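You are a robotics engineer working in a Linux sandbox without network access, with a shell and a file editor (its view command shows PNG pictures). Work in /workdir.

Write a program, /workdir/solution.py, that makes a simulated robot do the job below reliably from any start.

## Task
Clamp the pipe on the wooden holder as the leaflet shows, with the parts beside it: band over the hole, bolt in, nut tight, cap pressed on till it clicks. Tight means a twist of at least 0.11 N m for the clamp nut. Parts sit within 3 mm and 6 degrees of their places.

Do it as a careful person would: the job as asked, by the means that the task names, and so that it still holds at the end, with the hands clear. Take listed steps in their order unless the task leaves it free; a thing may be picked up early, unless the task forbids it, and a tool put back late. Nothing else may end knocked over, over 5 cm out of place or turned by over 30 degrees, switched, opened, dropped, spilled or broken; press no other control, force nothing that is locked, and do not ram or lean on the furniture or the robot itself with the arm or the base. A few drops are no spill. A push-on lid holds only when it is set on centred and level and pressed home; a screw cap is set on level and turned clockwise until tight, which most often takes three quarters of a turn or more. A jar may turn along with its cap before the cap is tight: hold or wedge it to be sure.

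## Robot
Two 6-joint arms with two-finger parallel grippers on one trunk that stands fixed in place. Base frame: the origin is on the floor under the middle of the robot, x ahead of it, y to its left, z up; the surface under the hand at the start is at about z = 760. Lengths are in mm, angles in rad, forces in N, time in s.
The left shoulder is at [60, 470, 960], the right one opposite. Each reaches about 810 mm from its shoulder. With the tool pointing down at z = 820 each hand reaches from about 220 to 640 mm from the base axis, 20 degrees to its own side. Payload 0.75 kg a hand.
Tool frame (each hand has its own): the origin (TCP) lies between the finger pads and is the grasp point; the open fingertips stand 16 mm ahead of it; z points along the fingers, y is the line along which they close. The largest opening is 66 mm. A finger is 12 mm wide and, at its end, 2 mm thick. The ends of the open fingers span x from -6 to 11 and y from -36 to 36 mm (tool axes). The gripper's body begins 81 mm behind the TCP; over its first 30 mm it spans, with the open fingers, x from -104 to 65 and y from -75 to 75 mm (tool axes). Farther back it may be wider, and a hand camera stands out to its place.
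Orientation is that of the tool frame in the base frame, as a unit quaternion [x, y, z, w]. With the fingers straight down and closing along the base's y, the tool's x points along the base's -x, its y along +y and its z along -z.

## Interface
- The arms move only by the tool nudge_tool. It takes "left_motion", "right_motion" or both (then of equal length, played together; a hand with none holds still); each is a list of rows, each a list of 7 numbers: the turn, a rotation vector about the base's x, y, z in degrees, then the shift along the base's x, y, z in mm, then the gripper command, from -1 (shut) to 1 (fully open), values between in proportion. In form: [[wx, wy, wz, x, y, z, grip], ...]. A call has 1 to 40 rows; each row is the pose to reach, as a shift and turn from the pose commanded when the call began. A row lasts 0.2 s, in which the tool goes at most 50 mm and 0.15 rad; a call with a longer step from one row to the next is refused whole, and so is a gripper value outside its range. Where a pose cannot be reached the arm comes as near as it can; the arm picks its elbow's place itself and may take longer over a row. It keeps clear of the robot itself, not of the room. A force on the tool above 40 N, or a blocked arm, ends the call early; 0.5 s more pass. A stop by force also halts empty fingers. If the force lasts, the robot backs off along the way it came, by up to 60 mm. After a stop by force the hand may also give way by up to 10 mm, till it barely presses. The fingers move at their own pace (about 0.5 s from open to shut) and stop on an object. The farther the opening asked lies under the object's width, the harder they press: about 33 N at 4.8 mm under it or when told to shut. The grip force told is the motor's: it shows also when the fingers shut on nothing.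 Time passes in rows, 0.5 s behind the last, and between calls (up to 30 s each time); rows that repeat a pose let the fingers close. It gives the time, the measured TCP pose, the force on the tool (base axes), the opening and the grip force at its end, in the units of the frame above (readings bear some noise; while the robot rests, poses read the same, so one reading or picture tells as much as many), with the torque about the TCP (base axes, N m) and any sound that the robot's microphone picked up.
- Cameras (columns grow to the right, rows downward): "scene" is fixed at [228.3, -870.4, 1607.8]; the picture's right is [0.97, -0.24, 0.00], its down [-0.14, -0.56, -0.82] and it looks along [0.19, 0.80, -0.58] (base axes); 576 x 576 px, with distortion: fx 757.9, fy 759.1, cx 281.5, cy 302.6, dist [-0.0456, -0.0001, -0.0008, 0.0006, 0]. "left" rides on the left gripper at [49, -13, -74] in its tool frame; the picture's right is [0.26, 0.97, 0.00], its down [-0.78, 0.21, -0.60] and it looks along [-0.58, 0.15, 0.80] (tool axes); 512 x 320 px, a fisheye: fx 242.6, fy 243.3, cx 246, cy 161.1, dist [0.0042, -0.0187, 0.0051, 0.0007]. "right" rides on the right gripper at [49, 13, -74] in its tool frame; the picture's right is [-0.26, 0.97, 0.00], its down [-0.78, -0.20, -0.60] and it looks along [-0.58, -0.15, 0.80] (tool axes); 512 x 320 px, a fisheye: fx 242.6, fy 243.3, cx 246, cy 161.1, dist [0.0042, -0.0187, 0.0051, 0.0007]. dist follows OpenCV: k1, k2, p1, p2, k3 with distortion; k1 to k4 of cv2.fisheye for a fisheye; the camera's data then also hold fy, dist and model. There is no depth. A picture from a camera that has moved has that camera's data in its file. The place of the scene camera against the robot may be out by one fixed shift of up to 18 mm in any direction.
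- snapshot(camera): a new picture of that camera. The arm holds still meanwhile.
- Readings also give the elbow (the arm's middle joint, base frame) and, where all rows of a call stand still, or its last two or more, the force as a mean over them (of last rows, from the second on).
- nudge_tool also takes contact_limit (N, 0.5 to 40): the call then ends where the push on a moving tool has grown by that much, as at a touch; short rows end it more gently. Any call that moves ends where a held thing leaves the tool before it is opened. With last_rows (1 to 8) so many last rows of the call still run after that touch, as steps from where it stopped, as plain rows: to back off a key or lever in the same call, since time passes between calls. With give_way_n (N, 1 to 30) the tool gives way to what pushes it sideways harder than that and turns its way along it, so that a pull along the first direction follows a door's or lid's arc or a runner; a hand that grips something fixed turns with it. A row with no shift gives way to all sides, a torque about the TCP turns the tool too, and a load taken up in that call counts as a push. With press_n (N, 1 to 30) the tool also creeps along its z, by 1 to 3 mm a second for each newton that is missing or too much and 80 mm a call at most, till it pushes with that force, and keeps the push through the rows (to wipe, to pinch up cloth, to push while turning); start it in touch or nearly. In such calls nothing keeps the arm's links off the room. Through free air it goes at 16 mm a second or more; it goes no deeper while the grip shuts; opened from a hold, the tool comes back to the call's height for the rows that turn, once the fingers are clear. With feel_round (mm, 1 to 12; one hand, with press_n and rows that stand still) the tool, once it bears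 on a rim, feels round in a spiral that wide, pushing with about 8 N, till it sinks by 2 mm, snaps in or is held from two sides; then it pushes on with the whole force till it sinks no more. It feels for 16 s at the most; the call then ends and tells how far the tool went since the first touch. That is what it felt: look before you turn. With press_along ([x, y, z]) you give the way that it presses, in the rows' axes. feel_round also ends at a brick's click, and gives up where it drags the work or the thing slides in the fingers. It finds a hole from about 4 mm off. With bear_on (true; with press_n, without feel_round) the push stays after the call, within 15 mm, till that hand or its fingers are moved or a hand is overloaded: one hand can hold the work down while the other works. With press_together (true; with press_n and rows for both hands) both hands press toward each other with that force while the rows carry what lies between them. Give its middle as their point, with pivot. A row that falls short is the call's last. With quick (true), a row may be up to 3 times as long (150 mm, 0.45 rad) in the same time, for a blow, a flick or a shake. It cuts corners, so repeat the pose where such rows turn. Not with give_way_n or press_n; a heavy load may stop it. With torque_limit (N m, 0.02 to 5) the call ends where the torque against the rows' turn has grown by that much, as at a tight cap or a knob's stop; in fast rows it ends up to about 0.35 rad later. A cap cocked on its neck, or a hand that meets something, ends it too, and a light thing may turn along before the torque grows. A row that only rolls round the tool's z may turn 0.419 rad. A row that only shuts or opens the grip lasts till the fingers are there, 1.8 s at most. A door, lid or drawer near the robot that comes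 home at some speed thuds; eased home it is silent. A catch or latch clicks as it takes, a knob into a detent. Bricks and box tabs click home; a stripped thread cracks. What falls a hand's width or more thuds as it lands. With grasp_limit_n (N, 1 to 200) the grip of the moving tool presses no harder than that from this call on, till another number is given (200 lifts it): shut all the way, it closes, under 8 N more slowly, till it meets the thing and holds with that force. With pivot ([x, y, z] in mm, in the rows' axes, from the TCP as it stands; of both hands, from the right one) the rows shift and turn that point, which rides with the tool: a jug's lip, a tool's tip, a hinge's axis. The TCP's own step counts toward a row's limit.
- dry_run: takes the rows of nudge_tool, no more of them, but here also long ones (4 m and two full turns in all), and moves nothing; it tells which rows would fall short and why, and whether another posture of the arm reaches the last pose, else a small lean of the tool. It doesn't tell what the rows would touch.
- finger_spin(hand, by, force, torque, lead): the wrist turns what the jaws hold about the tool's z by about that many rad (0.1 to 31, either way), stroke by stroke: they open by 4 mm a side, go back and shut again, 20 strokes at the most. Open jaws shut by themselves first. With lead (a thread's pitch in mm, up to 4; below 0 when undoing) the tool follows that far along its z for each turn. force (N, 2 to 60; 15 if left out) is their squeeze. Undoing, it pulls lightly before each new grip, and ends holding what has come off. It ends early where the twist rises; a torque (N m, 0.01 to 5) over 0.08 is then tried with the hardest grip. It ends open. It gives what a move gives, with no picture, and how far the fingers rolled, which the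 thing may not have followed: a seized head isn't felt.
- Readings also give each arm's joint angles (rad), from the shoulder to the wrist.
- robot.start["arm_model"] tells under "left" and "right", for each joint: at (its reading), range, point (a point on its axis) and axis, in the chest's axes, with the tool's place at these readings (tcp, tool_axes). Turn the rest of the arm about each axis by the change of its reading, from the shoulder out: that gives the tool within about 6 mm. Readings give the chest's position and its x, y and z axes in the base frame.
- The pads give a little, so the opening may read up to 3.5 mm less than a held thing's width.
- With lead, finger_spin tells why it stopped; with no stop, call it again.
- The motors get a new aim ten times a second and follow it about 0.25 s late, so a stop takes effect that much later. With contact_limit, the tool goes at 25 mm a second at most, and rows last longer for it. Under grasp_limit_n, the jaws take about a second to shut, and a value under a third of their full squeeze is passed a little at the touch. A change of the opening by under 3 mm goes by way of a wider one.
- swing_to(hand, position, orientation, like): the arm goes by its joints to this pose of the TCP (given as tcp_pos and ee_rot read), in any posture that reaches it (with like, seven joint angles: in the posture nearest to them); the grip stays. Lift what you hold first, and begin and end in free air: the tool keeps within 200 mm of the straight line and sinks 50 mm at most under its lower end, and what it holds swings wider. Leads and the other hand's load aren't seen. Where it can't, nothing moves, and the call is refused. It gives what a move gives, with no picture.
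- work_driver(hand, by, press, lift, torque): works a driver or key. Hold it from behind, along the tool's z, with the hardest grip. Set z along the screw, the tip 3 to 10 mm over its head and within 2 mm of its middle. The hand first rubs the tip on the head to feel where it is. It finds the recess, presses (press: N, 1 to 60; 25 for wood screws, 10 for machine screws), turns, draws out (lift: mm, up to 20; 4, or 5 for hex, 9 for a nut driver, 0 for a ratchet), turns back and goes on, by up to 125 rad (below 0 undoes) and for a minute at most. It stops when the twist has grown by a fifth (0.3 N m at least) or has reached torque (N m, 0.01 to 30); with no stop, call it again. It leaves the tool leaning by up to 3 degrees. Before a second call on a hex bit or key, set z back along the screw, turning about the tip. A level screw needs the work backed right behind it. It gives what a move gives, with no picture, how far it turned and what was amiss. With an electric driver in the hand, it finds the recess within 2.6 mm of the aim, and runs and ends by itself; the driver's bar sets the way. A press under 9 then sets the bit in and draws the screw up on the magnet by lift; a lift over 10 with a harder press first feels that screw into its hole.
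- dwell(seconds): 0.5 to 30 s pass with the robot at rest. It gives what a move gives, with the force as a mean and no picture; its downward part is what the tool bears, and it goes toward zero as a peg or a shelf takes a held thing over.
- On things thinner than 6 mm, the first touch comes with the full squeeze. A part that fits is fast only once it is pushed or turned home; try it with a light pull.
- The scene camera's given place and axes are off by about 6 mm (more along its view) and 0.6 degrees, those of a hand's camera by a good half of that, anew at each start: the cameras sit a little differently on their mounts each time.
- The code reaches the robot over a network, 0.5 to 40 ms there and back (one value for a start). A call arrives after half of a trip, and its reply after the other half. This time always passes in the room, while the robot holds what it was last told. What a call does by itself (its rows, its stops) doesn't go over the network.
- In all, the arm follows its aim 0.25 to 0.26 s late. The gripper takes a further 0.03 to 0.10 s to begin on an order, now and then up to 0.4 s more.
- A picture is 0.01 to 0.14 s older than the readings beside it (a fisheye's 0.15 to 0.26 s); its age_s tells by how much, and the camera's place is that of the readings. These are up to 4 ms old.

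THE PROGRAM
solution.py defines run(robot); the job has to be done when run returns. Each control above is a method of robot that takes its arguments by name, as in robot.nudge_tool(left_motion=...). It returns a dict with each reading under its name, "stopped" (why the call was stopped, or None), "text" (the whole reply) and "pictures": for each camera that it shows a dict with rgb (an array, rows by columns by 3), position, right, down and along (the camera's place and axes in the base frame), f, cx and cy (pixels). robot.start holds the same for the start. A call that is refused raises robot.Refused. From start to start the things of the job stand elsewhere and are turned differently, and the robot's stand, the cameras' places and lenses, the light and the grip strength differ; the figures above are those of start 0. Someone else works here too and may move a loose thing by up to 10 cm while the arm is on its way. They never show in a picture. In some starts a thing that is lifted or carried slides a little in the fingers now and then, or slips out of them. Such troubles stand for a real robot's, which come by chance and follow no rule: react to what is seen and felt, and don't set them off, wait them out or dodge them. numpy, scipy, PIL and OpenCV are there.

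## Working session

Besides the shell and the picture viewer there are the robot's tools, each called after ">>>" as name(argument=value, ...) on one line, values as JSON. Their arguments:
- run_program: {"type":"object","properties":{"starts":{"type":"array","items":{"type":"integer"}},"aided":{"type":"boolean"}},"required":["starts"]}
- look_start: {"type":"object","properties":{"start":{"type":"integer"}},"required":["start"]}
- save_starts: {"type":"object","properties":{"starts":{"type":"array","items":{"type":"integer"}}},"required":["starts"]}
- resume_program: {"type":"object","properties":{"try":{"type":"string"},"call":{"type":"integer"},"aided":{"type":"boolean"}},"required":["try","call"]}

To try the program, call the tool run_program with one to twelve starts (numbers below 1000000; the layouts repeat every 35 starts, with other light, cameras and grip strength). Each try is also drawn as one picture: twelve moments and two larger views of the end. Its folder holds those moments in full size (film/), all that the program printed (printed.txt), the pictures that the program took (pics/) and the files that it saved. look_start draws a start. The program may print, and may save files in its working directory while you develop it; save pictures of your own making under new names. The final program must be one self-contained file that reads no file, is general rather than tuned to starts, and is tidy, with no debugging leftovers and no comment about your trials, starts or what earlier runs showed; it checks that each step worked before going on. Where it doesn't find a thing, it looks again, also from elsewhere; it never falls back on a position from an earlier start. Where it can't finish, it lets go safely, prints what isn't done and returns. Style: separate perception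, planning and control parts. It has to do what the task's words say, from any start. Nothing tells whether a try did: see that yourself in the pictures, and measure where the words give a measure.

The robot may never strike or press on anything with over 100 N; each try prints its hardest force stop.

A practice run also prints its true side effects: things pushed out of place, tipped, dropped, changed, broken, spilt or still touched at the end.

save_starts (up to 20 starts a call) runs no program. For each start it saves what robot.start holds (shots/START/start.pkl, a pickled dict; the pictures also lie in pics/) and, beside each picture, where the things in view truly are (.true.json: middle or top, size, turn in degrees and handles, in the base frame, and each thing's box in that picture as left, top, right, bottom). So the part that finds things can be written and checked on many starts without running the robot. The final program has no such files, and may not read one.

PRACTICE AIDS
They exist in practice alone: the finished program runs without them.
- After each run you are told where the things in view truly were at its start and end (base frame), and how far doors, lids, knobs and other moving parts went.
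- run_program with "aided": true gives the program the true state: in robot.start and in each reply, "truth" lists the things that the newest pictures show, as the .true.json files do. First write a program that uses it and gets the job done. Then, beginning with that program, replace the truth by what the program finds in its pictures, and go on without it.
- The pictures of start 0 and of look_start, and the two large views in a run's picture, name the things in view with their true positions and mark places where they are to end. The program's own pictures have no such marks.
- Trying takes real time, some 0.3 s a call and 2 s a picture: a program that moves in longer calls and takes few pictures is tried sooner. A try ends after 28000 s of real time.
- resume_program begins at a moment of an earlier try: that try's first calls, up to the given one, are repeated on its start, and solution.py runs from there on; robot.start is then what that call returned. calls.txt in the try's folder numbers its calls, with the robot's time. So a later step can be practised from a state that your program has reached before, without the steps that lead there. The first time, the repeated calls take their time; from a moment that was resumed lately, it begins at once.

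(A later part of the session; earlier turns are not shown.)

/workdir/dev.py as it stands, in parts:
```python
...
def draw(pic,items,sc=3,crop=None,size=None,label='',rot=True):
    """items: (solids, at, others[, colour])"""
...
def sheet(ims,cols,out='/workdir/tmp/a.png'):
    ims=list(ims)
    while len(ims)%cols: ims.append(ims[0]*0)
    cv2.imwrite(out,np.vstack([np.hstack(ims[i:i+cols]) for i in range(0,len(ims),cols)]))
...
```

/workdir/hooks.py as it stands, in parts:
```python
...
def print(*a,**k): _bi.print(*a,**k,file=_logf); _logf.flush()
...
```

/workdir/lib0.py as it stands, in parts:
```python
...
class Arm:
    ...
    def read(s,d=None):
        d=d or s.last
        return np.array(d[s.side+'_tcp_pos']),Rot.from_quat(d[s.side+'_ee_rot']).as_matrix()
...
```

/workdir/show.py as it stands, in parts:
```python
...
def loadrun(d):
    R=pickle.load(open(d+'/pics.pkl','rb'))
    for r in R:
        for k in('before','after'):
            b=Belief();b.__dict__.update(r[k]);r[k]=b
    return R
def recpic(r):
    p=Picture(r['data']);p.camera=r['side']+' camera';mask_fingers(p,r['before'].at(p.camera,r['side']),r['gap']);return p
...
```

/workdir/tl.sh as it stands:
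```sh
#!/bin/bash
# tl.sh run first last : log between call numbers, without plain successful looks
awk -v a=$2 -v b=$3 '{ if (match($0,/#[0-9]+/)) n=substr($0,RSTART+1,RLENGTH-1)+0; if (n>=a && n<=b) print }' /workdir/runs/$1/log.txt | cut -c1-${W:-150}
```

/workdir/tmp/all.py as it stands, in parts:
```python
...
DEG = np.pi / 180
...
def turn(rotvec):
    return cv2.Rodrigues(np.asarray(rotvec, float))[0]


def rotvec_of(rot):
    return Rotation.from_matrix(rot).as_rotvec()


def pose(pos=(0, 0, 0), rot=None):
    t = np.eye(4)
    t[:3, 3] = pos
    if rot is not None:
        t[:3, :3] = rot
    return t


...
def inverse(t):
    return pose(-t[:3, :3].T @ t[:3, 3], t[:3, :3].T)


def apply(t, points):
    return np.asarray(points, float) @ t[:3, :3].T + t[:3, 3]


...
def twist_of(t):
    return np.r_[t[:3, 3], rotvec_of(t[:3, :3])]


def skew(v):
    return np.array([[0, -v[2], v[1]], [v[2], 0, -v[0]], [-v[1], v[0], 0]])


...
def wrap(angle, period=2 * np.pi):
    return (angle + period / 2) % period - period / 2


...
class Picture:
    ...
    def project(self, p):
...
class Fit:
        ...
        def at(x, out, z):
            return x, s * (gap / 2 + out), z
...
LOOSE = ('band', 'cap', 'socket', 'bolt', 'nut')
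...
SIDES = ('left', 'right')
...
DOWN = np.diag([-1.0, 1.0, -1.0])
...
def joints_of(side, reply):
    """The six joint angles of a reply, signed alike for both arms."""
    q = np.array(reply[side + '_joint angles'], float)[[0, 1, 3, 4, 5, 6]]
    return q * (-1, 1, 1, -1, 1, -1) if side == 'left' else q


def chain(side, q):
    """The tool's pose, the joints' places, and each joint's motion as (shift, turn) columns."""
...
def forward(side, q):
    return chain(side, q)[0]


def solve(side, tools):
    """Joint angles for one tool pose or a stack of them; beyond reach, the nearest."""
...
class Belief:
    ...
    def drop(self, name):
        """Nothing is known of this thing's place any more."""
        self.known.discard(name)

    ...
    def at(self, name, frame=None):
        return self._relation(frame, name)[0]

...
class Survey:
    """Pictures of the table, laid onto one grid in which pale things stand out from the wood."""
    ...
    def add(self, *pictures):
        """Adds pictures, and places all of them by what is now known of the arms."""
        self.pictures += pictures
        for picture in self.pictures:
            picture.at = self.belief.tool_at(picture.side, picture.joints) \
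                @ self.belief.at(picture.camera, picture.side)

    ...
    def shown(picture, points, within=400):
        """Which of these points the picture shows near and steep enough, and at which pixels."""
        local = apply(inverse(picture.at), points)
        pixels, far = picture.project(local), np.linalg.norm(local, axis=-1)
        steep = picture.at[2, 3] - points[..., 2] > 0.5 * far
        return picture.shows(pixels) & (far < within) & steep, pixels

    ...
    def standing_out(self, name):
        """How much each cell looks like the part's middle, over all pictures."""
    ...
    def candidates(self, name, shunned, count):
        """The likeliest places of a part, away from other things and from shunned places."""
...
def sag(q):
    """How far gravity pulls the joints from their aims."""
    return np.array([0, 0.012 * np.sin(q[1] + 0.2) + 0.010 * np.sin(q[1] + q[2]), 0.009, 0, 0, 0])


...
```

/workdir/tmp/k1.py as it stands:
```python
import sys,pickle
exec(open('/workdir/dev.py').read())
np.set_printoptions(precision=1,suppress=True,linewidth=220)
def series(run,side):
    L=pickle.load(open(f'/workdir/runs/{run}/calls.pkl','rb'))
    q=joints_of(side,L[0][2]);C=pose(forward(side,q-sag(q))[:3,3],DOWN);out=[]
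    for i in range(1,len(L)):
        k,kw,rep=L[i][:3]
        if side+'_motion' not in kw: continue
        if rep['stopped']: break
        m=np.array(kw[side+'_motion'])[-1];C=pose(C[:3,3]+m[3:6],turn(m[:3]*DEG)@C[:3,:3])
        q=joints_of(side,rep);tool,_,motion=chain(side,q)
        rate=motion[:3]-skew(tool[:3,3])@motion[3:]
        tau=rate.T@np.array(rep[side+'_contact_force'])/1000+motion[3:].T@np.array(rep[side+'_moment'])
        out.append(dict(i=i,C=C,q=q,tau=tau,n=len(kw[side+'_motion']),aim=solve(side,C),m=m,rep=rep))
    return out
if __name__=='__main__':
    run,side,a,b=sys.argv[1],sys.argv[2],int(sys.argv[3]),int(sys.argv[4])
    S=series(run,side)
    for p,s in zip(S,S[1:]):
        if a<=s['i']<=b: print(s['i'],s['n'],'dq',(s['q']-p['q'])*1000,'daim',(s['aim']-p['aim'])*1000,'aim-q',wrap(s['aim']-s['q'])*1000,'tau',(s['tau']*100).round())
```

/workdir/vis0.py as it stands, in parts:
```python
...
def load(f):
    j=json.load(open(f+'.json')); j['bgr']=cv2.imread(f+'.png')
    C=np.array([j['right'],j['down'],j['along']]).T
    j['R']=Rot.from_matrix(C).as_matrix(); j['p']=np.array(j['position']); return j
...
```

```bash
cd /workdir
ls runs/019_start14/pics | head -8; grep -l "slipped\|left the tool" runs/*/log.txt; for s in 2 5 27; do echo "== $s"; grep -v " holder \| ok " runs/019_start$s/log.txt | cut -c1-130 | awk 'NR>7' | head -42; done
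```

```text
000_left.json
000_left.png
000_right.json
000_right.png
000_scene.json
000_scene.png
004_left.json
004_left.png
runs/016_start34/log.txt
runs/017_start32/log.txt
runs/018_start33/log.txt
runs/019_start25/log.txt
== 2
  #30 find bolt 0.71 ('(-81 -80 0)', 'T', '(-82 -79 15)') n8
  #30 find nut 0.54 ('(-159 -38 0)', 'T', '(-160 -38 4)') n8
FIT_BAND  #30 t136
INSPECT band #30 t136
  #32 plan band ('right', 18, False)
PICK right band #32 t149
  #47 line r (-2.4 3.0 -0.3)(0.3 0.2 0.0) F(-6 -1 4)
  #48 set_gap r 31.2 f 32.8
LAY_ASIDE right #50 t182
PUT_DOWN right #50 t182
  #59 line r (4.1 1.3 4.1)(0.4 -1.1 0.1) F(-12 -2 2)
  #60 line r (5.2 1.6 4.4)(0.3 -1.0 -0.0) F(-7 -2 0)
  #61 line r (4.7 1.4 4.1)(0.3 -1.0 -0.1) F(-11 -2 2)
INSPECT band #64 t826
  #67 r band NO 0.35 n178 d0.0/0 (-47.6 -324.4 15.5) r-0.1 y89 E(3.6 -0.4 -0.5) T t11 y89
SEARCH  #67 t840
  #79 find band 0.65 ('(-48 -325 16)', 'T', '(-51 -340 13)') n6
INSPECT band #79 t896
  #81 r band NO 0.33 n185 d0.0/0 (-48.2 -325.0 15.9) r-0.4 y90 E(3.1 -1.0 -0.1) T t11 y89
SEARCH  #81 t911
  #93 find band 0.64 ('(-49 -325 16)', 'T', '(-51 -340 13)') n6
INSPECT band #93 t952
  #95 r band NO 0.33 n188 d0.0/0 (-49.0 -325.5 16.1) r0.2 y90 E(2.4 -1.5 0.1) T t11 y89
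SEARCH  #95 t962
  #103 find band 0.65 ('(-49 -326 16)', 'T', '(-51 -340 13)') n4
INSPECT band #103 t998
  #105 r band NO 0.35 n183 d0.0/0 (-48.8 -325.9 15.9) r-0.2 y89 E(2.4 -1.9 -0.1) T t11 y89
SEARCH  #105 t1010
  #113 find band 0.64 ('(-49 -326 16)', 'T', '(-51 -340 13)') n4
INSPECT band #113 t1042
  #115 r band NO 0.35 n177 d0.0/0 (-48.6 -325.9 16.0) r-0.2 y89 E(2.5 -1.9 -0.0) T t11 y89
SEARCH  #115 t1053
  #123 find band 0.64 ('(-48 -327 15)', 'T', '(-51 -340 13)') n4
band: the band was not found
RECOVER  #123 t1085
  #124 set_gap l 66.1 f 0.0
  #126 set_gap r 65.8 f 0.0
FIT_BAND  #129 t1108
INSPECT band #129 t1108
  #131 r band NO 0.35 n183 d0.0/0 (-47.9 -326.8 15.3) r-0.3 y88 E(3.0 -2.8 -0.8) T t11 y89
SEARCH  #131 t1115
  #139 find band 0.63 ('(-49 -326 16)', 'T', '(-51 -340 13)') n4
== 5
  #30 find bolt 0.68 ('(-78 -94 0)', 'T', '(-78 -94 15)') n8
  #30 find nut 0.59 ('(-168 -145 0)', 'T', '(-168 -145 4)') n8
  #54 find socket 0.43 ('(-4 -88 0)', 'T', '(-82 -28 32)') n17
  #79 find socket 0.46 ('(-212 -47 0)', 'T', '(-82 -28 32)') n27
FIT_BAND  #79 t972
INSPECT band #79 t972
  #82 r band NO 0.36 n222 d0.0/0 (33.5 -161.6 15.9) r-10.6 y-21 E(0.1 -1.4 -0.2) T t11 y-20
SEARCH  #82 t991
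  #92 find band 0.71 ('(34 -161 16)', 'T', '(19 -155 13)') n5
INSPECT band #92 t1036
  #94 r band NO 0.35 n219 d0.0/0 (33.9 -160.9 16.1) r-10.3 y-21 E(0.5 -0.7 0.0) T t11 y-20
SEARCH  #94 t1050
  #104 find band 0.71 ('(34 -160 16)', 'T', '(19 -155 13)') n5
INSPECT band #104 t1097
  #106 r band NO 0.36 n222 d0.0/0 (33.8 -160.5 16.0) r-10.4 y-20 E(0.3 -0.3 0.0) T t11 y-20
SEARCH  #106 t1108
  #116 find band 0.72 ('(33 -161 16)', 'T', '(19 -155 13)') n5
INSPECT band #116 t1145
  #118 r band NO 0.36 n222 d0.0/0 (33.5 -160.5 16.0) r-10.4 y-20 E(0.1 -0.4 -0.0) T t11 y-20
SEARCH  #118 t1158
  #128 find band 0.72 ('(34 -161 16)', 'T', '(19 -155 13)') n5
INSPECT band #128 t1196
  #130 r band NO 0.34 n218 d0.0/0 (33.8 -160.5 16.0) r-10.4 y-21 E(0.3 -0.3 -0.1) T t11 y-20
SEARCH  #130 t1206
  #140 find band 0.72 ('(34 -161 16)', 'T', '(19 -155 13)') n5
band: the band was not found
RECOVER  #140 t1255
  #141 set_gap l 66.1 f 0.1
  #143 set_gap r 66.1 f 0.0
FIT_BAND  #146 t1288
INSPECT band #146 t1288
  #148 r band NO 0.35 n222 d0.0/0 (33.9 -160.6 16.0) r-10.4 y-20 E(0.5 -0.5 -0.0) T t11 y-20
SEARCH  #148 t1299
  #158 find band 0.71 ('(34 -161 16)', 'T', '(19 -155 13)') n5
INSPECT band #158 t1347
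  #160 r band NO 0.34 n213 d0.0/0 (33.8 -161.0 16.2) r-10.3 y-20 E(0.4 -0.8 0.1) T t11 y-20
SEARCH  #160 t1364
== 27
  #32 find nut 0.56 ('(-173 -124 0)', 'T', '(-172 -124 4)') n8
  #52 find socket 0.63 ('(-95 -61 0)', 'T', '(-94 -62 32)') n16
FIT_BAND  #52 t850
INSPECT band #52 t850
  #54 plan band ('right', 20, '(-149 -241 16)')
PICK right band #54 t862
  #69 settle r False n4 q2 0.94 (-0.1 -0.9 -1.2)(-0.8 -0.1 -0.2) F(9 4 -4)
  #70 line r (-1.2 2.1 0.7)(0.3 -0.2 0.1) F(6 5 -1)
  #71 set_gap r 31.6 f 21.6
PUT_DOWN right #73 t922
  #78 line r (-1.0 -0.5 1.8)(-0.3 0.3 -0.1) F(-4 -4 3)
INSPECT band #81 t948
  #84 plan band ('left', 36, False)
PICK left band #84 t958
  #99 line l (-1.0 1.2 -0.5)(0.2 0.2 0.1) F(0 -3 1)
  #100 set_gap l 31.6 f 21.9
SLIP_ON  #102 t1016
  #119 settle l True n5 q2 0.83 (-1.0 0.4 -0.0)(0.8 0.3 -0.4) F(-9 6 -0)
  #120 line l (-6.9 -16.4 -1.6)(-1.1 -1.0 -0.7) F(4 -7 -3)
  #123 line l (-1.8 0.9 -7.4)(0.5 0.4 0.1) F(5 -4 -4)
  #134 settle l True n5 q2 0.84 (-0.1 -0.6 0.2)(-0.3 0.5 -0.4) F(7 -2 -2)
  #135 line l (-6.9 -16.7 0.7)(-0.8 -1.0 -0.8) F(-8 -1 -5)
  #138 line l (-3.1 0.9 -6.5)(0.5 0.3 -0.3) F(15 -9 -6)
  #146 line l (-6.3 -16.1 -4.3)(-1.1 -1.0 -1.0) F(-4 -4 -8)
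  #149 line l (-3.5 2.3 -9.1)(0.6 0.7 -0.3) F(12 -8 -5)
  #160 line l (-0.0 -5.1 1.6)(-0.5 -0.3 -0.4) F(2 -2 -6)
  #163 line l (-0.8 -3.5 0.5)(-0.4 -0.1 -0.3) F(14 -8 -5)
  #166 line l (-0.2 -3.3 1.2)(-0.4 -0.1 -0.5) F(6 -3 -8)
  #169 line l (-0.5 -3.8 0.9)(-0.3 0.1 -0.3) F(10 -5 -6)
FIT_BOLT  #176 t1380
INSPECT bolt #176 t1380
```

```bash
cd /workdir && for r in 016_start34 017_start32 018_start33 019_start25; do echo "== $r"; grep -B4 -A2 "slipped\|left the tool" runs/$r/log.txt | cut -c1-170 | head -12; done; W=135 ./tl.sh 019_start27 100 163 | sed 's/slip(/s(/'
```

```text
== 016_start34
  #25 set_gap l 31.4 f 33.4 F(0.0 1.9 2.5)
  #26 nudge_tool:  | left joints allow a turn about the tool's z of: [1.92, -4.189]
  #27 l band ok 0.49 n66 d 1.0 2.1 slip (0.4 -0.6 0.8)(-0.4 0.6 -2.0)
BAND left 32
  #28 nudge_tool:  | left joints allow a turn about the tool's z of: [1.745, -4.189] stopped in row 7 (left hand): the held thing left the tool; the commanded pose is now
TROUBLE the left arm was stopped on its way
== 017_start32
  #27 line r (-0.3 -0.5 1.5)(-0.1 -0.1 -0.1) F(-4.3 -2.7 1.1)
  #28 set_gap r 31.5 f 32.1 F(-5.7 -3.8 0.5)
  #30 r band NO 0.12 n116 d 0.0 0.0 slip (0.0 0.0 -0.0)(0.0 -0.0 -0.0)
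TROUBLE the band is not in the fingers as it should be
  #31 nudge_tool:  | stopped in row 1 (right hand): the held thing left the tool; the commanded pose is now the measured one
  #31 set_gap l 50.0 f 0.0 F(1.6 -2.8 0.8)
TROUBLE the band is not in the fingers as it should be
== 018_start33
  #281 l nut NO 0.13 n30 d0.0/0 (-35.1 -3.2 59.1) t1 y-104 E(1.2 0.5 -1.8) T t0 y79
  #282 roll -300 True q5 -2.536 lag -2 M -0.09 gap 21.6 tip(-37.2 -3.1 61.9) F(2 3 1)
  #286 set_gap r 13.4 f 12.5
  MOVED band [450.0, -42.0, 810.0] -> [450.0, -31.0, 810.0] -90.0 0 at #287
  #287 nudge_tool: stopped in row 10 (right hand): the held thing left the tool; the commanded pose is now the measured one
  #287 roll 300 False q5 -1.389 lag 0 M -0.11 gap 0.0 tip(-29.6 1.3 67.6) F(-8 -10 -0)
TIGHT 0.35
== 019_start25
  #344 l nut NO 0.24 n68 d0.0/0 (-35.3 1.1 58.9) t0 y156 E(-0.0 -0.2 0.0) T t0 y218
  #345 r band ok 0.37 n199 d0.1/1 (-0.1 1.1 49.4) r0.6 y-0 E(1.2 0.8 -0.4) T t0 y0
  #345 r nut NO 0.17 n20 d0.0/0 (-35.2 1.2 59.2) t1 y156 E(0.1 -0.1 0.3) T t0 y218
  #346 roll -300 True q5 -2.190 lag -3 M -0.05 gap 25.5 tip(-36.6 0.4 56.8) F(3 -3 0)
  #349 nudge_tool: stopped in row 4 (left hand): the held thing left the tool; the commanded pose is now the measured one
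  #349 set_gap l 0.0 f 3.9
nut: the fingers did not find the nut
  #100 set_gap l 31.6 f 21.9
  #102 l band ok 0.36 n80 d1.2/0 (-150.6 -236.1 44.4) r-4.6 y63 E(-0.3 0.7 -0.9) T t12 y64 s(1 1 0 0 0 -0)
SLIP_ON  #102 t1016
  #105 l band ok 0.31 n75 d0.5/1 (1.6 -133.0 66.1) r-0.2 y0 E(0.9 1.6 1.1) T t13 y0 s(1 0 0 -0 0 -0)
  #107 l band ok 0.32 n74 d0.3/0 (0.9 -133.2 63.7) r0.2 y0 E(1.2 1.4 1.8) T t13 y0 s(1 -0 0 -1 0 -0)
  #108 r band ok 0.34 n178 d2.1/1 (0.7 -134.4 62.9) r-0.6 y1 E(1.1 0.1 0.8) T t13 y0 s(1 -1 -0 -1 -0 0)
  #113 l band ok 0.33 n71 d0.1/1 (1.0 -124.7 60.8) r0.2 y-0 E(1.3 0.1 0.9) T t12 y-1 s(1 -1 -0 -1 0 -0)
  #114 r band ok 0.38 n187 d0.7/1 (0.8 -125.3 60.6) r-0.3 y-0 E(1.1 -0.6 0.5) T t12 y-1 s(1 -1 -0 -1 -0 0)
  #119 settle l True n5 q2 0.83 (-1.0 0.4 -0.0)(0.8 0.3 -0.4) F(-9 6 -0)
  #120 line l (-6.9 -16.4 -1.6)(-1.1 -1.0 -0.7) F(4 -7 -3)
  #121 l band ok 0.30 n75 d0.5/2 (-6.2 -117.9 47.9) r0.1 y-2 E(1.1 0.3 0.9) T t1 y-1 s(2 -1 -1 1 1 -1)
  #122 r band ok 0.39 n215 d0.8/1 (-6.4 -118.5 47.5) r-0.8 y-2 E(0.9 -0.3 0.2) T t1 y-1 s(1 -1 -1 1 -0 -1)
  #123 line l (-1.8 0.9 -7.4)(0.5 0.4 0.1) F(5 -4 -4)
  #124 l band ok 0.33 n68 d0.1/1 (-1.7 -126.1 53.4) r0.4 y1 E(0.7 -0.7 0.5) T t13 y1 s(2 -1 -1 0 -0 0)
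  #125 r band ok 0.36 n199 d0.8/1 (-2.0 -126.1 52.9) r-0.3 y1 E(0.3 -0.7 0.9) T t13 y1 s(1 -1 -1 0 -1 -0)
  #128 l band ok 0.34 n69 d0.2/1 (0.1 -124.3 61.4) r1.3 y0 E(1.4 -0.6 0.8) T t14 y0 s(2 -1 -1 0 -0 0)
  #129 r band ok 0.37 n178 d0.4/1 (-0.0 -124.7 61.6) r0.9 y0 E(1.3 -0.9 0.8) T t14 y0 s(2 -1 -1 -0 -0 0)
  #134 settle l True n5 q2 0.84 (-0.1 -0.6 0.2)(-0.3 0.5 -0.4) F(7 -2 -2)
  #135 line l (-6.9 -16.7 0.7)(-0.8 -1.0 -0.8) F(-8 -1 -5)
  #136 l band ok 0.29 n79 d1.0/4 (-6.6 -117.9 49.4) r-0.5 y-2 E(1.8 0.5 1.2) T t2 y-1 s(2 -1 -2 3 0 -1)
  #137 r band ok 0.40 n214 d1.1/1 (-6.8 -118.7 48.7) r-1.1 y-2 E(1.5 -0.4 0.4) T t2 y-1 s(2 -1 -2 3 -0 -1)
  #138 line l (-3.1 0.9 -6.5)(0.5 0.3 -0.3) F(15 -9 -6)
  #139 l band ok 0.35 n71 d0.1/1 (-3.2 -126.0 54.8) r0.4 y1 E(1.1 -0.5 0.9) T t13 y1 s(2 -1 -2 2 -0 -0)
  #140 r band ok 0.38 n192 d0.6/0 (-3.3 -126.4 54.5) r-0.0 y1 E(1.0 -1.0 0.5) T t13 y1 s(2 -1 -2 2 -1 -0)
  #143 l band ok 0.39 n74 d0.1/0 (-0.5 -124.3 61.6) r0.1 y-0 E(1.8 -0.5 0.7) T t12 y-1 s(1 -1 -2 2 -0 -0)
  #144 r band ok 0.37 n176 d0.2/0 (-0.6 -124.4 61.7) r-0.1 y-0 E(0.7 -0.6 0.7) T t12 y-1 s(1 -1 -2 2 -1 -0)
  #146 line l (-6.3 -16.1 -4.3)(-1.1 -1.0 -1.0) F(-4 -4 -8)
  #147 l band ok 0.26 n70 d1.0/4 (-6.1 -117.5 44.3) r-0.8 y-2 E(1.2 -0.1 1.1) T t2 y-1 s(1 -1 -3 5 -0 -2)
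  #148 r band ok 0.41 n214 d1.0/0 (-5.9 -118.4 44.1) r-1.1 y-2 E(1.4 -1.1 0.8) T t2 y-1 s(1 -2 -3 5 -1 -2)
  #149 line l (-3.5 2.3 -9.1)(0.6 0.7 -0.3) F(12 -8 -5)
  #150 l band ok 0.29 n65 d0.4/1 (-4.0 -124.6 51.5) r0.0 y0 E(1.3 0.0 1.5) T t11 y1 s(1 -1 -3 5 -1 -2)
  #151 r band ok 0.36 n202 d1.2/1 (-4.1 -125.6 50.8) r-0.2 y1 E(1.2 -1.0 0.8) T t11 y1 s(1 -2 -3 6 -2 -1)
  #154 l band ok 0.36 n75 d0.3/0 (-0.1 -124.7 59.4) r-0.0 y0 E(1.2 -1.0 1.4) T t12 y0 s(1 -1 -3 6 -2 -1)
  #155 r band ok 0.38 n172 d0.1/0 (-0.1 -124.7 59.3) r-0.1 y0 E(0.2 -1.1 0.3) T t12 y0 s(1 -2 -3 5 -2 -1)
  #160 line l (-0.0 -5.1 1.6)(-0.5 -0.3 -0.4) F(2 -2 -6)
  #161 l band ok 0.37 n75 d1.0/2 (-0.9 -106.6 50.6) r0.6 y-1 E(0.4 -0.5 0.8) T t0 y0 s(1 -1 -4 6 -1 -2)
  #162 r band ok 0.43 n216 d0.3/0 (-0.9 -106.9 50.4) r0.2 y-1 E(0.4 -0.8 0.5) T t0 y0 s(1 -2 -4 6 -1 -2)
  #163 line l (-0.8 -3.5 0.5)(-0.4 -0.1 -0.3) F(14 -8 -5)
```

```bash
cd /workdir && cat > tmp/k3.py <<'EOF'
exec(open('/workdir/tmp/k1.py').read().split("if __name__")[0])
import glob
mad=lambda x:1.48*np.median(np.abs(x-np.median(x)))*1000
ALL=[]
for run in '018_start0 018_start33 019_start14 019_start18 019_start25 019_start3'.split():
  L=pickle.load(open(f'/workdir/runs/{run}/calls.pkl','rb'))
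  for side in SIDES:
    S=series(run,side);rows=[]
    for p,s in zip(S,S[1:]):
        q=s['q'];a=s['aim'].copy();lag=wrap(a-q)
        if np.abs(lag[3:]).max()>0.03: continue
        M=np.array(L[s['i']][1][side+'_motion'])
        A=np.array([solve(side,pose(p['C'][:3,3]+m[3:6],turn(m[:3]*DEG)@p['C'][:3,:3])) for m in M])
        A=np.vstack([p['aim'],A])
        mono=np.abs(A[-1]-A[0])>0.85*np.abs(np.diff(A,axis=0)).sum(0)
        b=q.copy()
        for _ in range(3):
            tool,_,motion=chain(side,b);rate=motion[:3]-skew(tool[:3,3])@motion[3:]
            b[:3]+=np.linalg.solve(rate[:,:3],s['C'][:3,3]-tool[:3,3])
        tool,pl,_=chain(side,q);r=lambda x:np.hypot(*(x-pl[0])[:2])
        rows.append(np.r_[(q-p['q'])*mono,b-q,q,r(pl[2]),r(pl[3]),r(tool[:3,3]),len(M)])
    R=np.array(rows);ALL.append(R);o=run+' '+side[0]
    for j in range(3):
        sg=np.array([sag(q)[j] for q in R[:,12:18]]);far=R[:,19]>480
        for s in(-1,1):
            m=(s*R[:,j]>0.004)&far
            o+=' | j%d%+d n%d %.1f~%.1f'%(j,s,m.sum(),np.median((R[:,6+j]+sg)[m])*1000,mad((R[:,6+j]+sg)[m])) if m.sum()>2 else ' | -'
    print(o)
R=np.vstack(ALL)
for j in range(3):
    for s in(-1,1):
        m=s*R[:,j]>0.004
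        re,rw,rt=R[m,18:21].T
        F=np.c_[np.ones(m.sum()),*( (rw/500,rt/500) if j==0 else (re/300,rw/500,rt/500) if j==1 else ((rw-re)/300,(rt-rw)/200))]
        y=R[m,6+j]*1000;w=np.ones(len(y))
        for _ in range(20):
            c=np.linalg.lstsq(F*w[:,None],y*w,rcond=None)[0];e=y-F@c;w=1/np.sqrt(1+(e/4)**2)
        print(j,s,m.sum(),c,'res %.1f'%mad(e/1000))
EOF
./py tmp/k3.py 2>&1 | tail -40
```

```text
018_start0 l | j0-1 n12 -5.6~2.0 | j0+1 n21 3.3~2.4 | j1-1 n16 -20.8~2.3 | j1+1 n32 10.4~3.3 | j2-1 n30 -7.3~3.0 | j2+1 n17 4.7~3.7
018_start0 r | - | j0+1 n8 5.5~1.0 | j1-1 n3 -18.0~1.5 | j1+1 n9 8.9~0.8 | j2-1 n11 -9.0~5.9 | j2+1 n5 1.9~1.2
018_start33 l | - | - | - | - | - | -
018_start33 r | j0-1 n16 -5.7~1.7 | j0+1 n15 4.3~2.8 | j1-1 n14 -20.0~1.8 | j1+1 n32 9.6~3.3 | j2-1 n37 -7.9~7.4 | j2+1 n25 6.0~6.2
019_start14 l | j0-1 n10 -5.3~1.0 | j0+1 n17 5.7~3.6 | j1-1 n12 -16.4~3.4 | j1+1 n27 11.3~1.3 | j2-1 n20 -11.5~3.6 | j2+1 n19 4.8~2.5
019_start14 r | j0-1 n4 -4.9~1.5 | j0+1 n9 3.8~1.9 | j1-1 n3 -17.3~0.4 | j1+1 n9 11.0~1.2 | j2-1 n9 -14.4~3.4 | j2+1 n4 5.5~0.9
019_start18 l | j0-1 n4 -7.5~0.5 | j0+1 n6 5.0~5.8 | - | j1+1 n11 10.9~2.6 | j2-1 n9 -11.8~4.1 | j2+1 n7 -6.8~1.7
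019_start18 r | j0-1 n8 -3.0~2.0 | j0+1 n13 4.9~1.9 | j1-1 n6 -21.0~2.6 | j1+1 n17 7.5~3.1 | j2-1 n17 -6.5~3.6 | j2+1 n6 8.2~5.2
019_start25 l | j0-1 n11 -5.8~2.6 | j0+1 n25 3.2~1.9 | j1-1 n13 -21.6~5.2 | j1+1 n31 9.4~2.8 | j2-1 n38 -9.0~3.1 | j2+1 n35 2.5~5.7
019_start25 r | j0-1 n8 -3.5~1.2 | j0+1 n14 3.0~1.8 | j1-1 n7 -19.0~3.6 | j1+1 n16 12.2~2.2 | j2-1 n17 -15.2~4.3 | j2+1 n7 2.8~1.9
019_start3 l | j0-1 n8 -4.2~2.5 | j0+1 n9 4.6~3.6 | j1-1 n5 -22.1~3.3 | j1+1 n23 10.5~2.0 | j2-1 n23 -8.6~4.6 | j2+1 n12 2.6~2.6
019_start3 r | j0-1 n10 -5.3~1.7 | j0+1 n13 4.3~1.5 | j1-1 n7 -20.5~1.7 | j1+1 n20 9.1~2.2 | j2-1 n20 -6.5~3.6 | j2+1 n9 4.9~2.1
0 -1 208 [-6.1 -1.6  2.8] res 2.6
0 1 251 [ 5.9 -3.1  1.4] res 2.7
1 -1 231 [ -5.  -16.7 -15.   -3.5] res 3.0
1 1 304 [  3.5   0.7 -14.    1.1] res 2.8
2 -1 303 [-17.1  -0.2  -5.1] res 4.0
2 1 290 [  9.8 -14.8  -4.9] res 3.4
```

```bash
cd /workdir && cat > tmp/k4.py <<'EOF'
exec(open('/workdir/tmp/k1.py').read().split("if __name__")[0])
rows=[]
for run in '018_start0 018_start33 019_start14 019_start18 019_start25 019_start3'.split():
  L=pickle.load(open(f'/workdir/runs/{run}/calls.pkl','rb'))
  for side in SIDES:
    S=series(run,side)
    for p,s in zip(S,S[1:]):
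        q=s['q'];lag=wrap(s['aim']-q)
        if np.abs(lag[3:]).max()>0.03: continue
        M=np.array(L[s['i']][1][side+'_motion'])
        tool=forward(side,q);e=rotvec_of(s['C'][:3,:3]@tool[:3,:3].T)
        rows.append(np.r_[q-p['q'],lag,wrap(p['aim']-p['q']),q,np.abs(M[:,:6]).max(),len(M),s['rep'][side+'_finger_gap']-p['rep'][side+'_finger_gap'],s['aim']-p['aim']])
R=np.array(rows)
z=R[:,24]<1e-6
print(z.sum())
for r in R[z][:45]: print('dq',r[:6]*1000,'lag',r[6:12]*1000,'q2 %.2f n%d dgap %.0f'%(r[20],r[25],r[26]))
print(np.histogram(R[:,10]*1000,np.arange(-16,17,2))[0])
print(np.histogram(R[:,9]*1000,np.arange(-16,17,2))[0])
print(np.histogram(R[:,11]*1000,np.arange(-16,17,2))[0])
EOF
./py tmp/k4.py 2>&1 | tail -50
```

```text
140
dq [ 4. -5.  5.  0. -2. -2.] lag [  2.8  -7.7 -12.7  -0.1   5.5  -4.2] q2 1.97 n1 dgap -9
dq [ 0.  0. -2.  3. -2.  0.] lag [  0.6 -16.1 -17.8  -0.5   2.2  -5.1] q2 0.68 n1 dgap -12
dq [ 4.  2.  0. -7.  0.  5.] lag [  4.9 -11.5 -23.    1.3   5.7   2.2] q2 0.67 n3 dgap -13
dq [ 0.  0. -5.  0. 10.  0.] lag [ -2.  -30.5  -9.7  -9.1  -7.3  -4. ] q2 1.20 n2 dgap 14
dq [ 2. -3. -5.  6.  2. -3.] lag [  1.2 -36.4 -12.5  -5.   -0.4 -10.2] q2 1.18 n1 dgap 21
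dq [0. 0. 2. 0. 0. 0.] lag [ 1.5 -5.9 -6.8 -2.   0.7 -0.7] q2 1.47 n1 dgap -31
dq [ 0.  5.  2.  0. -2.  0.] lag [ -6.6  -9.5 -10.2  -1.4   2.   -5. ] q2 1.19 n1 dgap -12
dq [ 2.  0.  1.  3. -2.  0.] lag [ -1.   -9.7 -11.9  -1.    5.8  -2.9] q2 1.19 n3 dgap -15
dq [ 2.  0.  0.  5. -2.  0.] lag [  6.7 -22.1 -13.1  -2.1   1.7  -3.4] q2 1.01 n2 dgap 16
dq [ 0. -4. -3.  2.  2.  0.] lag [  6.2 -39.8  -5.7  -2.2  -8.   -8.3] q2 0.95 n1 dgap 42
dq [ 0.  0.  0. -2.  0.  0.] lag [ -4.6  -8.2 -21.    0.1   5.1  -8.2] q2 1.04 n1 dgap -26
dq [ 0. -2.  0. -6.  0. -5.] lag [ -3.1 -41.6  -1.7   1.7  -4.8  -7. ] q2 0.81 n1 dgap -12
dq [0. 0. 0. 0. 0. 3.] lag [  2.5 -10.5  -7.2   0.4  -2.8   0.6] q2 0.81 n3 dgap -15
dq [ 0.  0.  0. -3. -5.  0.] lag [  2.1 -12.3 -15.2  -1.8   1.3  -2.6] q2 0.96 n2 dgap 9
dq [ 0.  0. -2. -3.  3.  0.] lag [ -5.5 -35.1  -6.6   0.2   2.2 -12.4] q2 0.95 n6 dgap -23
dq [ 0. -2.  0.  0.  2.  0.] lag [ -5.5 -33.1  -6.6   0.2   0.2 -12.4] q2 0.95 n2 dgap 24
dq [ 0.  2. -4.  6. -3.  0.] lag [  5.6 -11.9 -15.2  -4.   -0.6  -1.3] q2 0.59 n1 dgap -9
dq [ 0.  0. -4. -7.  9. 11.] lag [ -2.8 -20.2  -6.9   0.7  -5.9   9.6] q2 0.74 n1 dgap -12
dq [  0.   5. -16.   2.   8.   2.] lag [  3.1 -14.3 -11.9   1.5   2.3   3. ] q2 0.71 n3 dgap -13
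dq [0. 0. 0. 0. 0. 0.] lag [  0.1 -16.  -12.8  -2.8   8.1  11. ] q2 1.99 n2 dgap 14
dq [ 0.  0.  0.  2. -4. -3.] lag [ -7.  -25.6  -7.2  -9.9  13.6  26. ] q2 2.01 n1 dgap 21
dq [ 4.  5. -9. -2.  0. -1.] lag [  4.2 -15.5  -7.   -5.5  -3.5   9.1] q2 1.75 n2 dgap 0
dq [ 0.  0.  0.  0.  0. -2.] lag [ -7.8 -38.4  -6.4  -0.1  -4.8  -5.7] q2 0.87 n1 dgap -9
dq [ 0.  0. 15. -4. -9. -2.] lag [  3.5  -2.7 -30.8  -1.1  13.1   3.6] q2 0.65 n1 dgap -12
dq [-2. -5.  7.  2. -5. -2.] lag [ -1.6 -31.5 -25.7  -0.2  10.9  -0.1] q2 0.67 n3 dgap -14
dq [ 0.  0.  0.  0. -2.  0.] lag [  0.1 -26.2 -13.1   0.6  -0.7   1.9] q2 1.01 n2 dgap 14
dq [-1. -5. -4. -3. -5.  2.] lag [ -4.  -30.1 -22.7  -1.4   9.7   8.9] q2 0.98 n1 dgap 21
dq [ 0.  2.  0. -1.  0.  0.] lag [  1.6 -10.4   5.1  -1.2  -9.1   6.7] q2 1.83 n1 dgap -31
dq [0. 0. 0. 0. 8. 0.] lag [  3.4 -11.9  -2.4  -1.3  -9.2   2.3] q2 1.83 n1 dgap -12
dq [-4.  0.  0.  9. -2. -1.] lag [ -4.8 -10.5  -6.2  -3.5   4.1  -0.9] q2 1.84 n3 dgap -15
dq [-7.  0.  0. -2. -7.  0.] lag [ -5.  -35.4  -7.8  -3.7   1.2  -2.6] q2 0.92 n2 dgap 16
dq [-4. -2.  3.  3.  3.  0.] lag [ -5.7  -2.7 -13.7  -0.6   0.1   1.1] q2 1.93 n1 dgap 16
dq [ 0.  0.  2.  4. -1.  0.] lag [ -0.7 -11.3   2.   -2.1  -4.9   0.9] q2 1.00 n1 dgap -12
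dq [ 0.  0.  2.  1. -6.  0.] lag [ -9.2 -12.1  -2.5   3.1   1.1  -2.7] q2 0.99 n3 dgap -14
dq [ 0.  0.  3. -2. -7.  0.] lag [  2.5 -25.4 -13.2  -4.3  11.4  -2.2] q2 0.83 n2 dgap 9
dq [0. 0. 0. 0. 2. 0.] lag [  1.4 -16.1 -14.4   1.5   6.1   3.7] q2 0.81 n6 dgap -9
dq [ 0.  0.  0.  0. -2.  0.] lag [  2.1 -28.7  -4.4  -1.9  -2.   -4.8] q2 0.81 n2 dgap 8
dq [ 0.  0.  7. -1. -5.  4.] lag [ -2.1 -25.8 -17.1  -2.4  10.    6.2] q2 0.82 n6 dgap -8
dq [ 0.  0. -2. -1.  7.  0.] lag [ -0.8 -28.1  -8.6   1.3   0.2  -0.7] q2 0.83 n2 dgap 8
dq [ 0.  0.  0. -3. -3.  0.] lag [ -0.9 -25.5 -15.4   0.2   3.1   3.1] q2 0.83 n6 dgap -8
dq [ 0.  0.  3.  0. -5.  0.] lag [ -3.  -19.1 -26.7   1.5   7.9   0.7] q2 0.81 n2 dgap 8
dq [  0.   0.   3.  -2. -15.   0.] lag [ -1.4 -28.7   5.    2.4   1.8   0.5] q2 0.81 n6 dgap -8
dq [0. 2. 0. 0. 2. 0.] lag [  1.1 -23.5   7.9  -2.6  -2.1  -2.3] q2 0.85 n2 dgap 8
dq [ 0.  0. -5. -4.  9.  0.] lag [ -2.1 -19.1 -25.3  -2.3   2.6   1.9] q2 0.86 n6 dgap -8
dq [ 0.  0.  0.  0. -5.  0.] lag [ -1.6 -18.3   4.9   2.2 -11.2  -5.1] q2 0.54 n1 dgap -9
[  3   6  16  30  64  81 125 186 163 145 113  73  47  26   6   5]
[  6   6   6  24  50  89 143 252 244 130  82  33   7   8   5   4]
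[ 15  36  48  66  75 105 118 111 117 108  71  58  42  50  20  16]
```

```bash
cd /workdir && grep -H "MOVED" runs/*/log.txt | grep -v "808.0\]\|810.0\]\|821.0\|813.0\|82[0-9].0\]\|83[0-9].0\]" | cut -c6-150 | head -20; cat runs/019_start3/printed.txt | head -20; ls runs/019_start5 runs/019_start27; ls runs/019_start5/pics | wc -l; sed -n 1,12p runs/019_start14/calls.txt | cut -c1-150; ls runs/019_start14/pics | sed -n 7,24p | tr '\n' ' '
```

```text
018_start0/log.txt:  MOVED band [500.0, 72.0, 812.0] -> [500.0, 104.0, 812.0] -90.0 9 at #186
018_start33/log.txt:  MOVED band [451.0, -79.0, 812.0] -> [451.0, -43.0, 812.0] -90.0 8 at #171
019_start3/log.txt:  MOVED bolt [443.0, -62.0, 775.0] -> [489.0, -93.0, 775.0] 80.0 0 at #121
019_start6/log.txt:  MOVED band [450.0, -75.0, 811.0] -> [451.0, -44.0, 811.0] -90.0 6 at #151
runs/019_start27:
log.txt
pics
printed.txt
solution.py

runs/019_start5:
log.txt
pics
printed.txt
solution.py
152
1 9.3 s nudge_tool
2 12.5 s nudge_tool
3 12.5 s snapshot
4 17.9 s nudge_tool
5 17.9 s snapshot
6 23.8 s nudge_tool
7 31.5 s nudge_tool
8 31.5 s snapshot
9 34.4 s nudge_tool
10 34.5 s snapshot
11 38.9 s nudge_tool
12 38.9 s snapshot
004_left.json 004_left.png 007_left.json 007_left.png 012_right.json 012_right.png 014_right.json 014_right.png 017_right.json 017_right.png 021_left.json 021_left.png 026_right.json 026_right.png 030_left.json 030_left.png 035_right.json 035_right.png 
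```

```bash
cd /workdir && cat > tmp/k5.py <<'EOF'
exec(open('/workdir/tmp/k3.py').read().split("R=np.vstack(ALL)")[0].replace("    print(o)",""))
R=np.vstack(ALL);np.save('tmp/k5.npy',R)
q=R[:,12:18]
u=np.sin(q[:,1]+0.196);f=np.sin(q[:,1]+q[:,2]);h=np.array([forward('left',x)[:2,2]@[np.cos(x[0]),np.sin(x[0])] for x in q])
from scipy.optimize import least_squares
for j in range(3):
    m=np.abs(R[:,j])>0.004;s=np.sign(R[m,j]);y=R[m,6+j]*1000
    def G(p): return (0*u[m] if j==0 else p[0]*u[m]*(j==1)+p[1]*f[m]+p[2]*h[m])
    r=least_squares(lambda p:-G(p)+s*(p[3]+p[4]*np.abs(G(p)))-y,[10,10,1,5,0.3],loss='cauchy',f_scale=4)
    print(j,r.x.round(2).tolist(),'res %.1f'%mad(r.fun/1000),'lag-1 corr %.2f'%np.corrcoef(np.clip(r.fun,-8,8)[1:],np.clip(r.fun,-8,8)[:-1])[0,1], 'same dir',np.corrcoef(*[np.clip(v,-8,8)[s[1:]==s[:-1]] for v in(r.fun[1:],r.fun[:-1])])[0,1].round(2), 'opp',np.corrcoef(*[np.clip(v,-8,8)[s[1:]!=s[:-1]] for v in(r.fun[1:],r.fun[:-1])])[0,1].round(2))
    for lo,hi in((0.004,0.01),(0.01,0.03),(0.03,0.1),(0.1,9)):
        k=(np.abs(R[m,j])>lo)&(np.abs(R[m,j])<=hi); print('   ',lo,k.sum(),'overshoot %.1f +- %.1f'%(np.median((r.fun*s)[k]),mad((r.fun*s)[k]/1000)))
EOF
./py tmp/k5.py
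```

```text
0 [10.0, 10.0, 1.0, 4.69, 0.3] res 2.7 lag-1 corr 0.26 same dir 0.42 opp 0.11
    0.004 76 overshoot -0.8 +- 2.3
    0.01 65 overshoot 0.1 +- 2.2
    0.03 91 overshoot -0.7 +- 2.1
    0.1 227 overshoot 0.5 +- 3.2
1 [16.34, 11.37, 0.59, 2.06, 0.52] res 2.9 lag-1 corr 0.15 same dir 0.25 opp 0.09
    0.004 78 overshoot 0.4 +- 2.8
    0.01 68 overshoot -1.0 +- 3.0
    0.03 116 overshoot -0.1 +- 2.8
    0.1 273 overshoot 0.2 +- 3.1
2 [10.0, 10.57, 6.68, 7.24, 0.0] res 3.9 lag-1 corr 0.16 same dir 0.42 opp -0.02
    0.004 103 overshoot 3.0 +- 5.0
    0.01 114 overshoot 0.9 +- 3.7
    0.03 116 overshoot -0.4 +- 3.2
    0.1 260 overshoot -0.5 +- 3.1
```

```bash
cd /workdir
cat > tmp/s1.py <<'EOF'
import sys
exec(open('/workdir/show.py').read().split("if __name__")[0])
run,last,name=sys.argv[1],int(sys.argv[2]),sys.argv[3]
R=[r for r in loadrun('runs/'+run) if 10<r['no']<=last];B=R[-1]['after']
for n in LOOSE: B.drop(n)
S=Survey(B,apply(B.at('holder'),(-30,-95,0)),(190,290));P=[]
for r in R:
    p=recpic(r);p.side=r['side'];p.joints=r['after'].joints[p.side];P.append(p)
S.add(*P)
T={}
for r in R: T.update(r['truth'])
H=np.r_[json.load(open('holder_true.json'))[str(int(run.split('start')[1])%35)],760][[0,1,-1]]
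c=apply(B.at('holder'),T[name]['centre']-H);print(c,S.candidates(name,(),6))
sc=S.standing_out(name);i=np.round((c[:2]-S.corner)/2).astype(int);print('at truth',sc[i[0]-2:i[0]+3,i[1]-2:i[1]+3].max())
ims=[draw(p,[],3,p.project(apply(inverse(p.at),c)),(200,200),'%d'%r['no']) for p,r in zip(P,R) if S.shown(p,c)[0]]
ims.append(cv2.resize(cv2.cvtColor(np.uint8(np.clip(sc*400,0,255)),cv2.COLOR_GRAY2BGR),(200,200)))
sheet(ims,min(8,len(ims)))
EOF
./py tmp/s1.py 019_start18 52 bolt
```

```text
[347.89  -5.17 774.92] [(np.float64(0.5131382335601271), array([306.21, 113.46])), (np.float64(0.4519711202087068), array([ 546.21, -150.54])), (np.float64(0.43816584224905847), array([252.21,  -6.54])), (np.float64(0.41703867813315654), array([ 586.21, -230.54])), (np.float64(0.41448218836688083), array([346.21,  -2.54])), (np.float64(0.41386609133341873), array([330.21, 185.46]))]
at truth 0.41448218836688083
```

View /workdir/tmp/a.png

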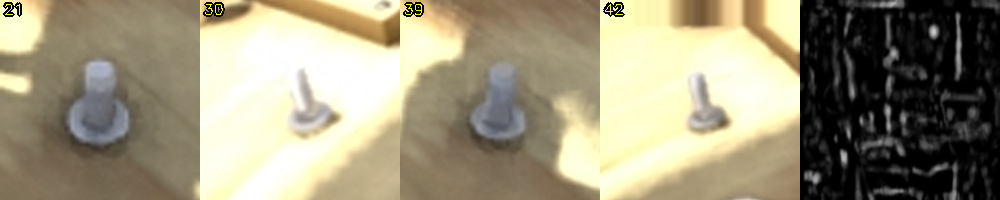

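```bash
cd /workdir && cat > tmp/k6.py <<'EOF'
import pickle
exec(open('/workdir/dev.py').read())
np.set_printoptions(precision=1,suppress=True,linewidth=220)
def model(q):
    u,f=np.sin(q[1]+.196),np.sin(q[1]+q[2]);h=forward('left',q)[:2,2]@[np.cos(q[0]),np.sin(q[0])]
    s=np.array([0,16.3*u+11.4*f+.6*h,10.6*f+6.7*h,0,0,0])*1e-3
    return s,np.array([4.7e-3,2.06e-3+.52*abs(s[1]),7.2e-3,1.5e-3,.5e-3,5e-3])
for run in '018_start0 018_start33 019_start14 019_start18 019_start25 019_start3'.split():
  L=pickle.load(open(f'/workdir/runs/{run}/calls.pkl','rb'))
  for side in SIDES:
    q=joints_of(side,L[0][2]);C=pose(forward(side,q-model(q)[0])[:3,3],DOWN);acc=[];tag='start'
    def flush():
        if len(acc)>8:
            A=np.array(acc[:60]);print(run,side[0],tag,len(A),'pos',np.nanmedian(A[:,:3],0),'rot(tool, mrad)',1000*np.nanmedian(A[:,3:],0))
    for i in range(1,len(L)):
        k,kw,rep=L[i][:3]
        if side+'_motion' not in kw: continue
        M=np.array(kw[side+'_motion']);p=q;q=joints_of(side,rep);s,pl=model(q)
        C=pose(C[:3,3]+M[-1,3:6],turn(M[-1,:3]*DEG)@C[:3,:3])
        if rep['stopped']:
            flush();acc=[];C=forward(side,q-s);tag='#%d %s sagrot %s'%(i,rep['stopped'][:28],1000*twist_of(inverse(C)@forward(side,q))[3:]);continue
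        if np.abs(q-p)[:3].min()>0.004 and np.abs(wrap(solve(side,C)-q))[3:].max()<0.05:
            T=forward(side,q-s+np.sign(q-p)*pl);acc.append(np.r_[T[:3,3]-C[:3,3],rotvec_of(C[:3,:3].T@T[:3,:3])])
    flush()
EOF
./py tmp/k6.py
```

```text
018_start0 l start 40 pos [ 0.6  0.1 -1.4] rot(tool, mrad) [ 1.6 -2.2  4.7]
018_start0 r start 30 pos [ 0.   0.1 -1.7] rot(tool, mrad) [-1.1 -2.5 -7.8]
018_start33 l start 21 pos [-0.2 -0.7 -2.6] rot(tool, mrad) [ 2.8 -1.5  8.8]
018_start33 r start 45 pos [-0.6  0.1 -0.4] rot(tool, mrad) [-0.3  0.9 -2. ]
018_start33 r #287 stopped in row 10 (right han sagrot [-35.6   6.7   0.9] 10 pos [ 1.3  0.2 -2.5] rot(tool, mrad) [ 0.8 -0.6 -3.3]
019_start14 l start 41 pos [-0.7 -0.2 -1.3] rot(tool, mrad) [-1.8  0.7  2.2]
019_start14 r start 24 pos [ 0.1  0.1 -1.8] rot(tool, mrad) [-4.4 -3.3 -7.3]
019_start18 l start 41 pos [-0.1  0.3 -1.9] rot(tool, mrad) [ 0.4 -0.4  5.8]
019_start18 l #221 stopped in row 7 (left hand) sagrot [-27.5  20.6  -2.2] 38 pos [ 0.4  1.4 -2.8] rot(tool, mrad) [-1.3  0.7 -3.7]
019_start18 r start 60 pos [ 0.5 -0.1 -2.1] rot(tool, mrad) [-3.  -1.5 -3.6]
019_start25 l start 41 pos [ 0.1 -0.1 -2.2] rot(tool, mrad) [0.1 0.3 4.5]
019_start25 r start 34 pos [-0.1  0.1 -2. ] rot(tool, mrad) [-3.2 -1.5 -7.2]
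019_start3 l start 31 pos [-0.   0.  -1.3] rot(tool, mrad) [ 1.9 -0.9  2.3]
019_start3 l #239 stopped in row 10 (left hand sagrot [-27.3 -23.7  -2.9] 50 pos [ 1.2  0.7 -2.2] rot(tool, mrad) [-0.1 -2.6 -4.1]
019_start3 r start 53 pos [ 0.1  0.8 -1.4] rot(tool, mrad) [-0.8 -2.  -5.7]
```

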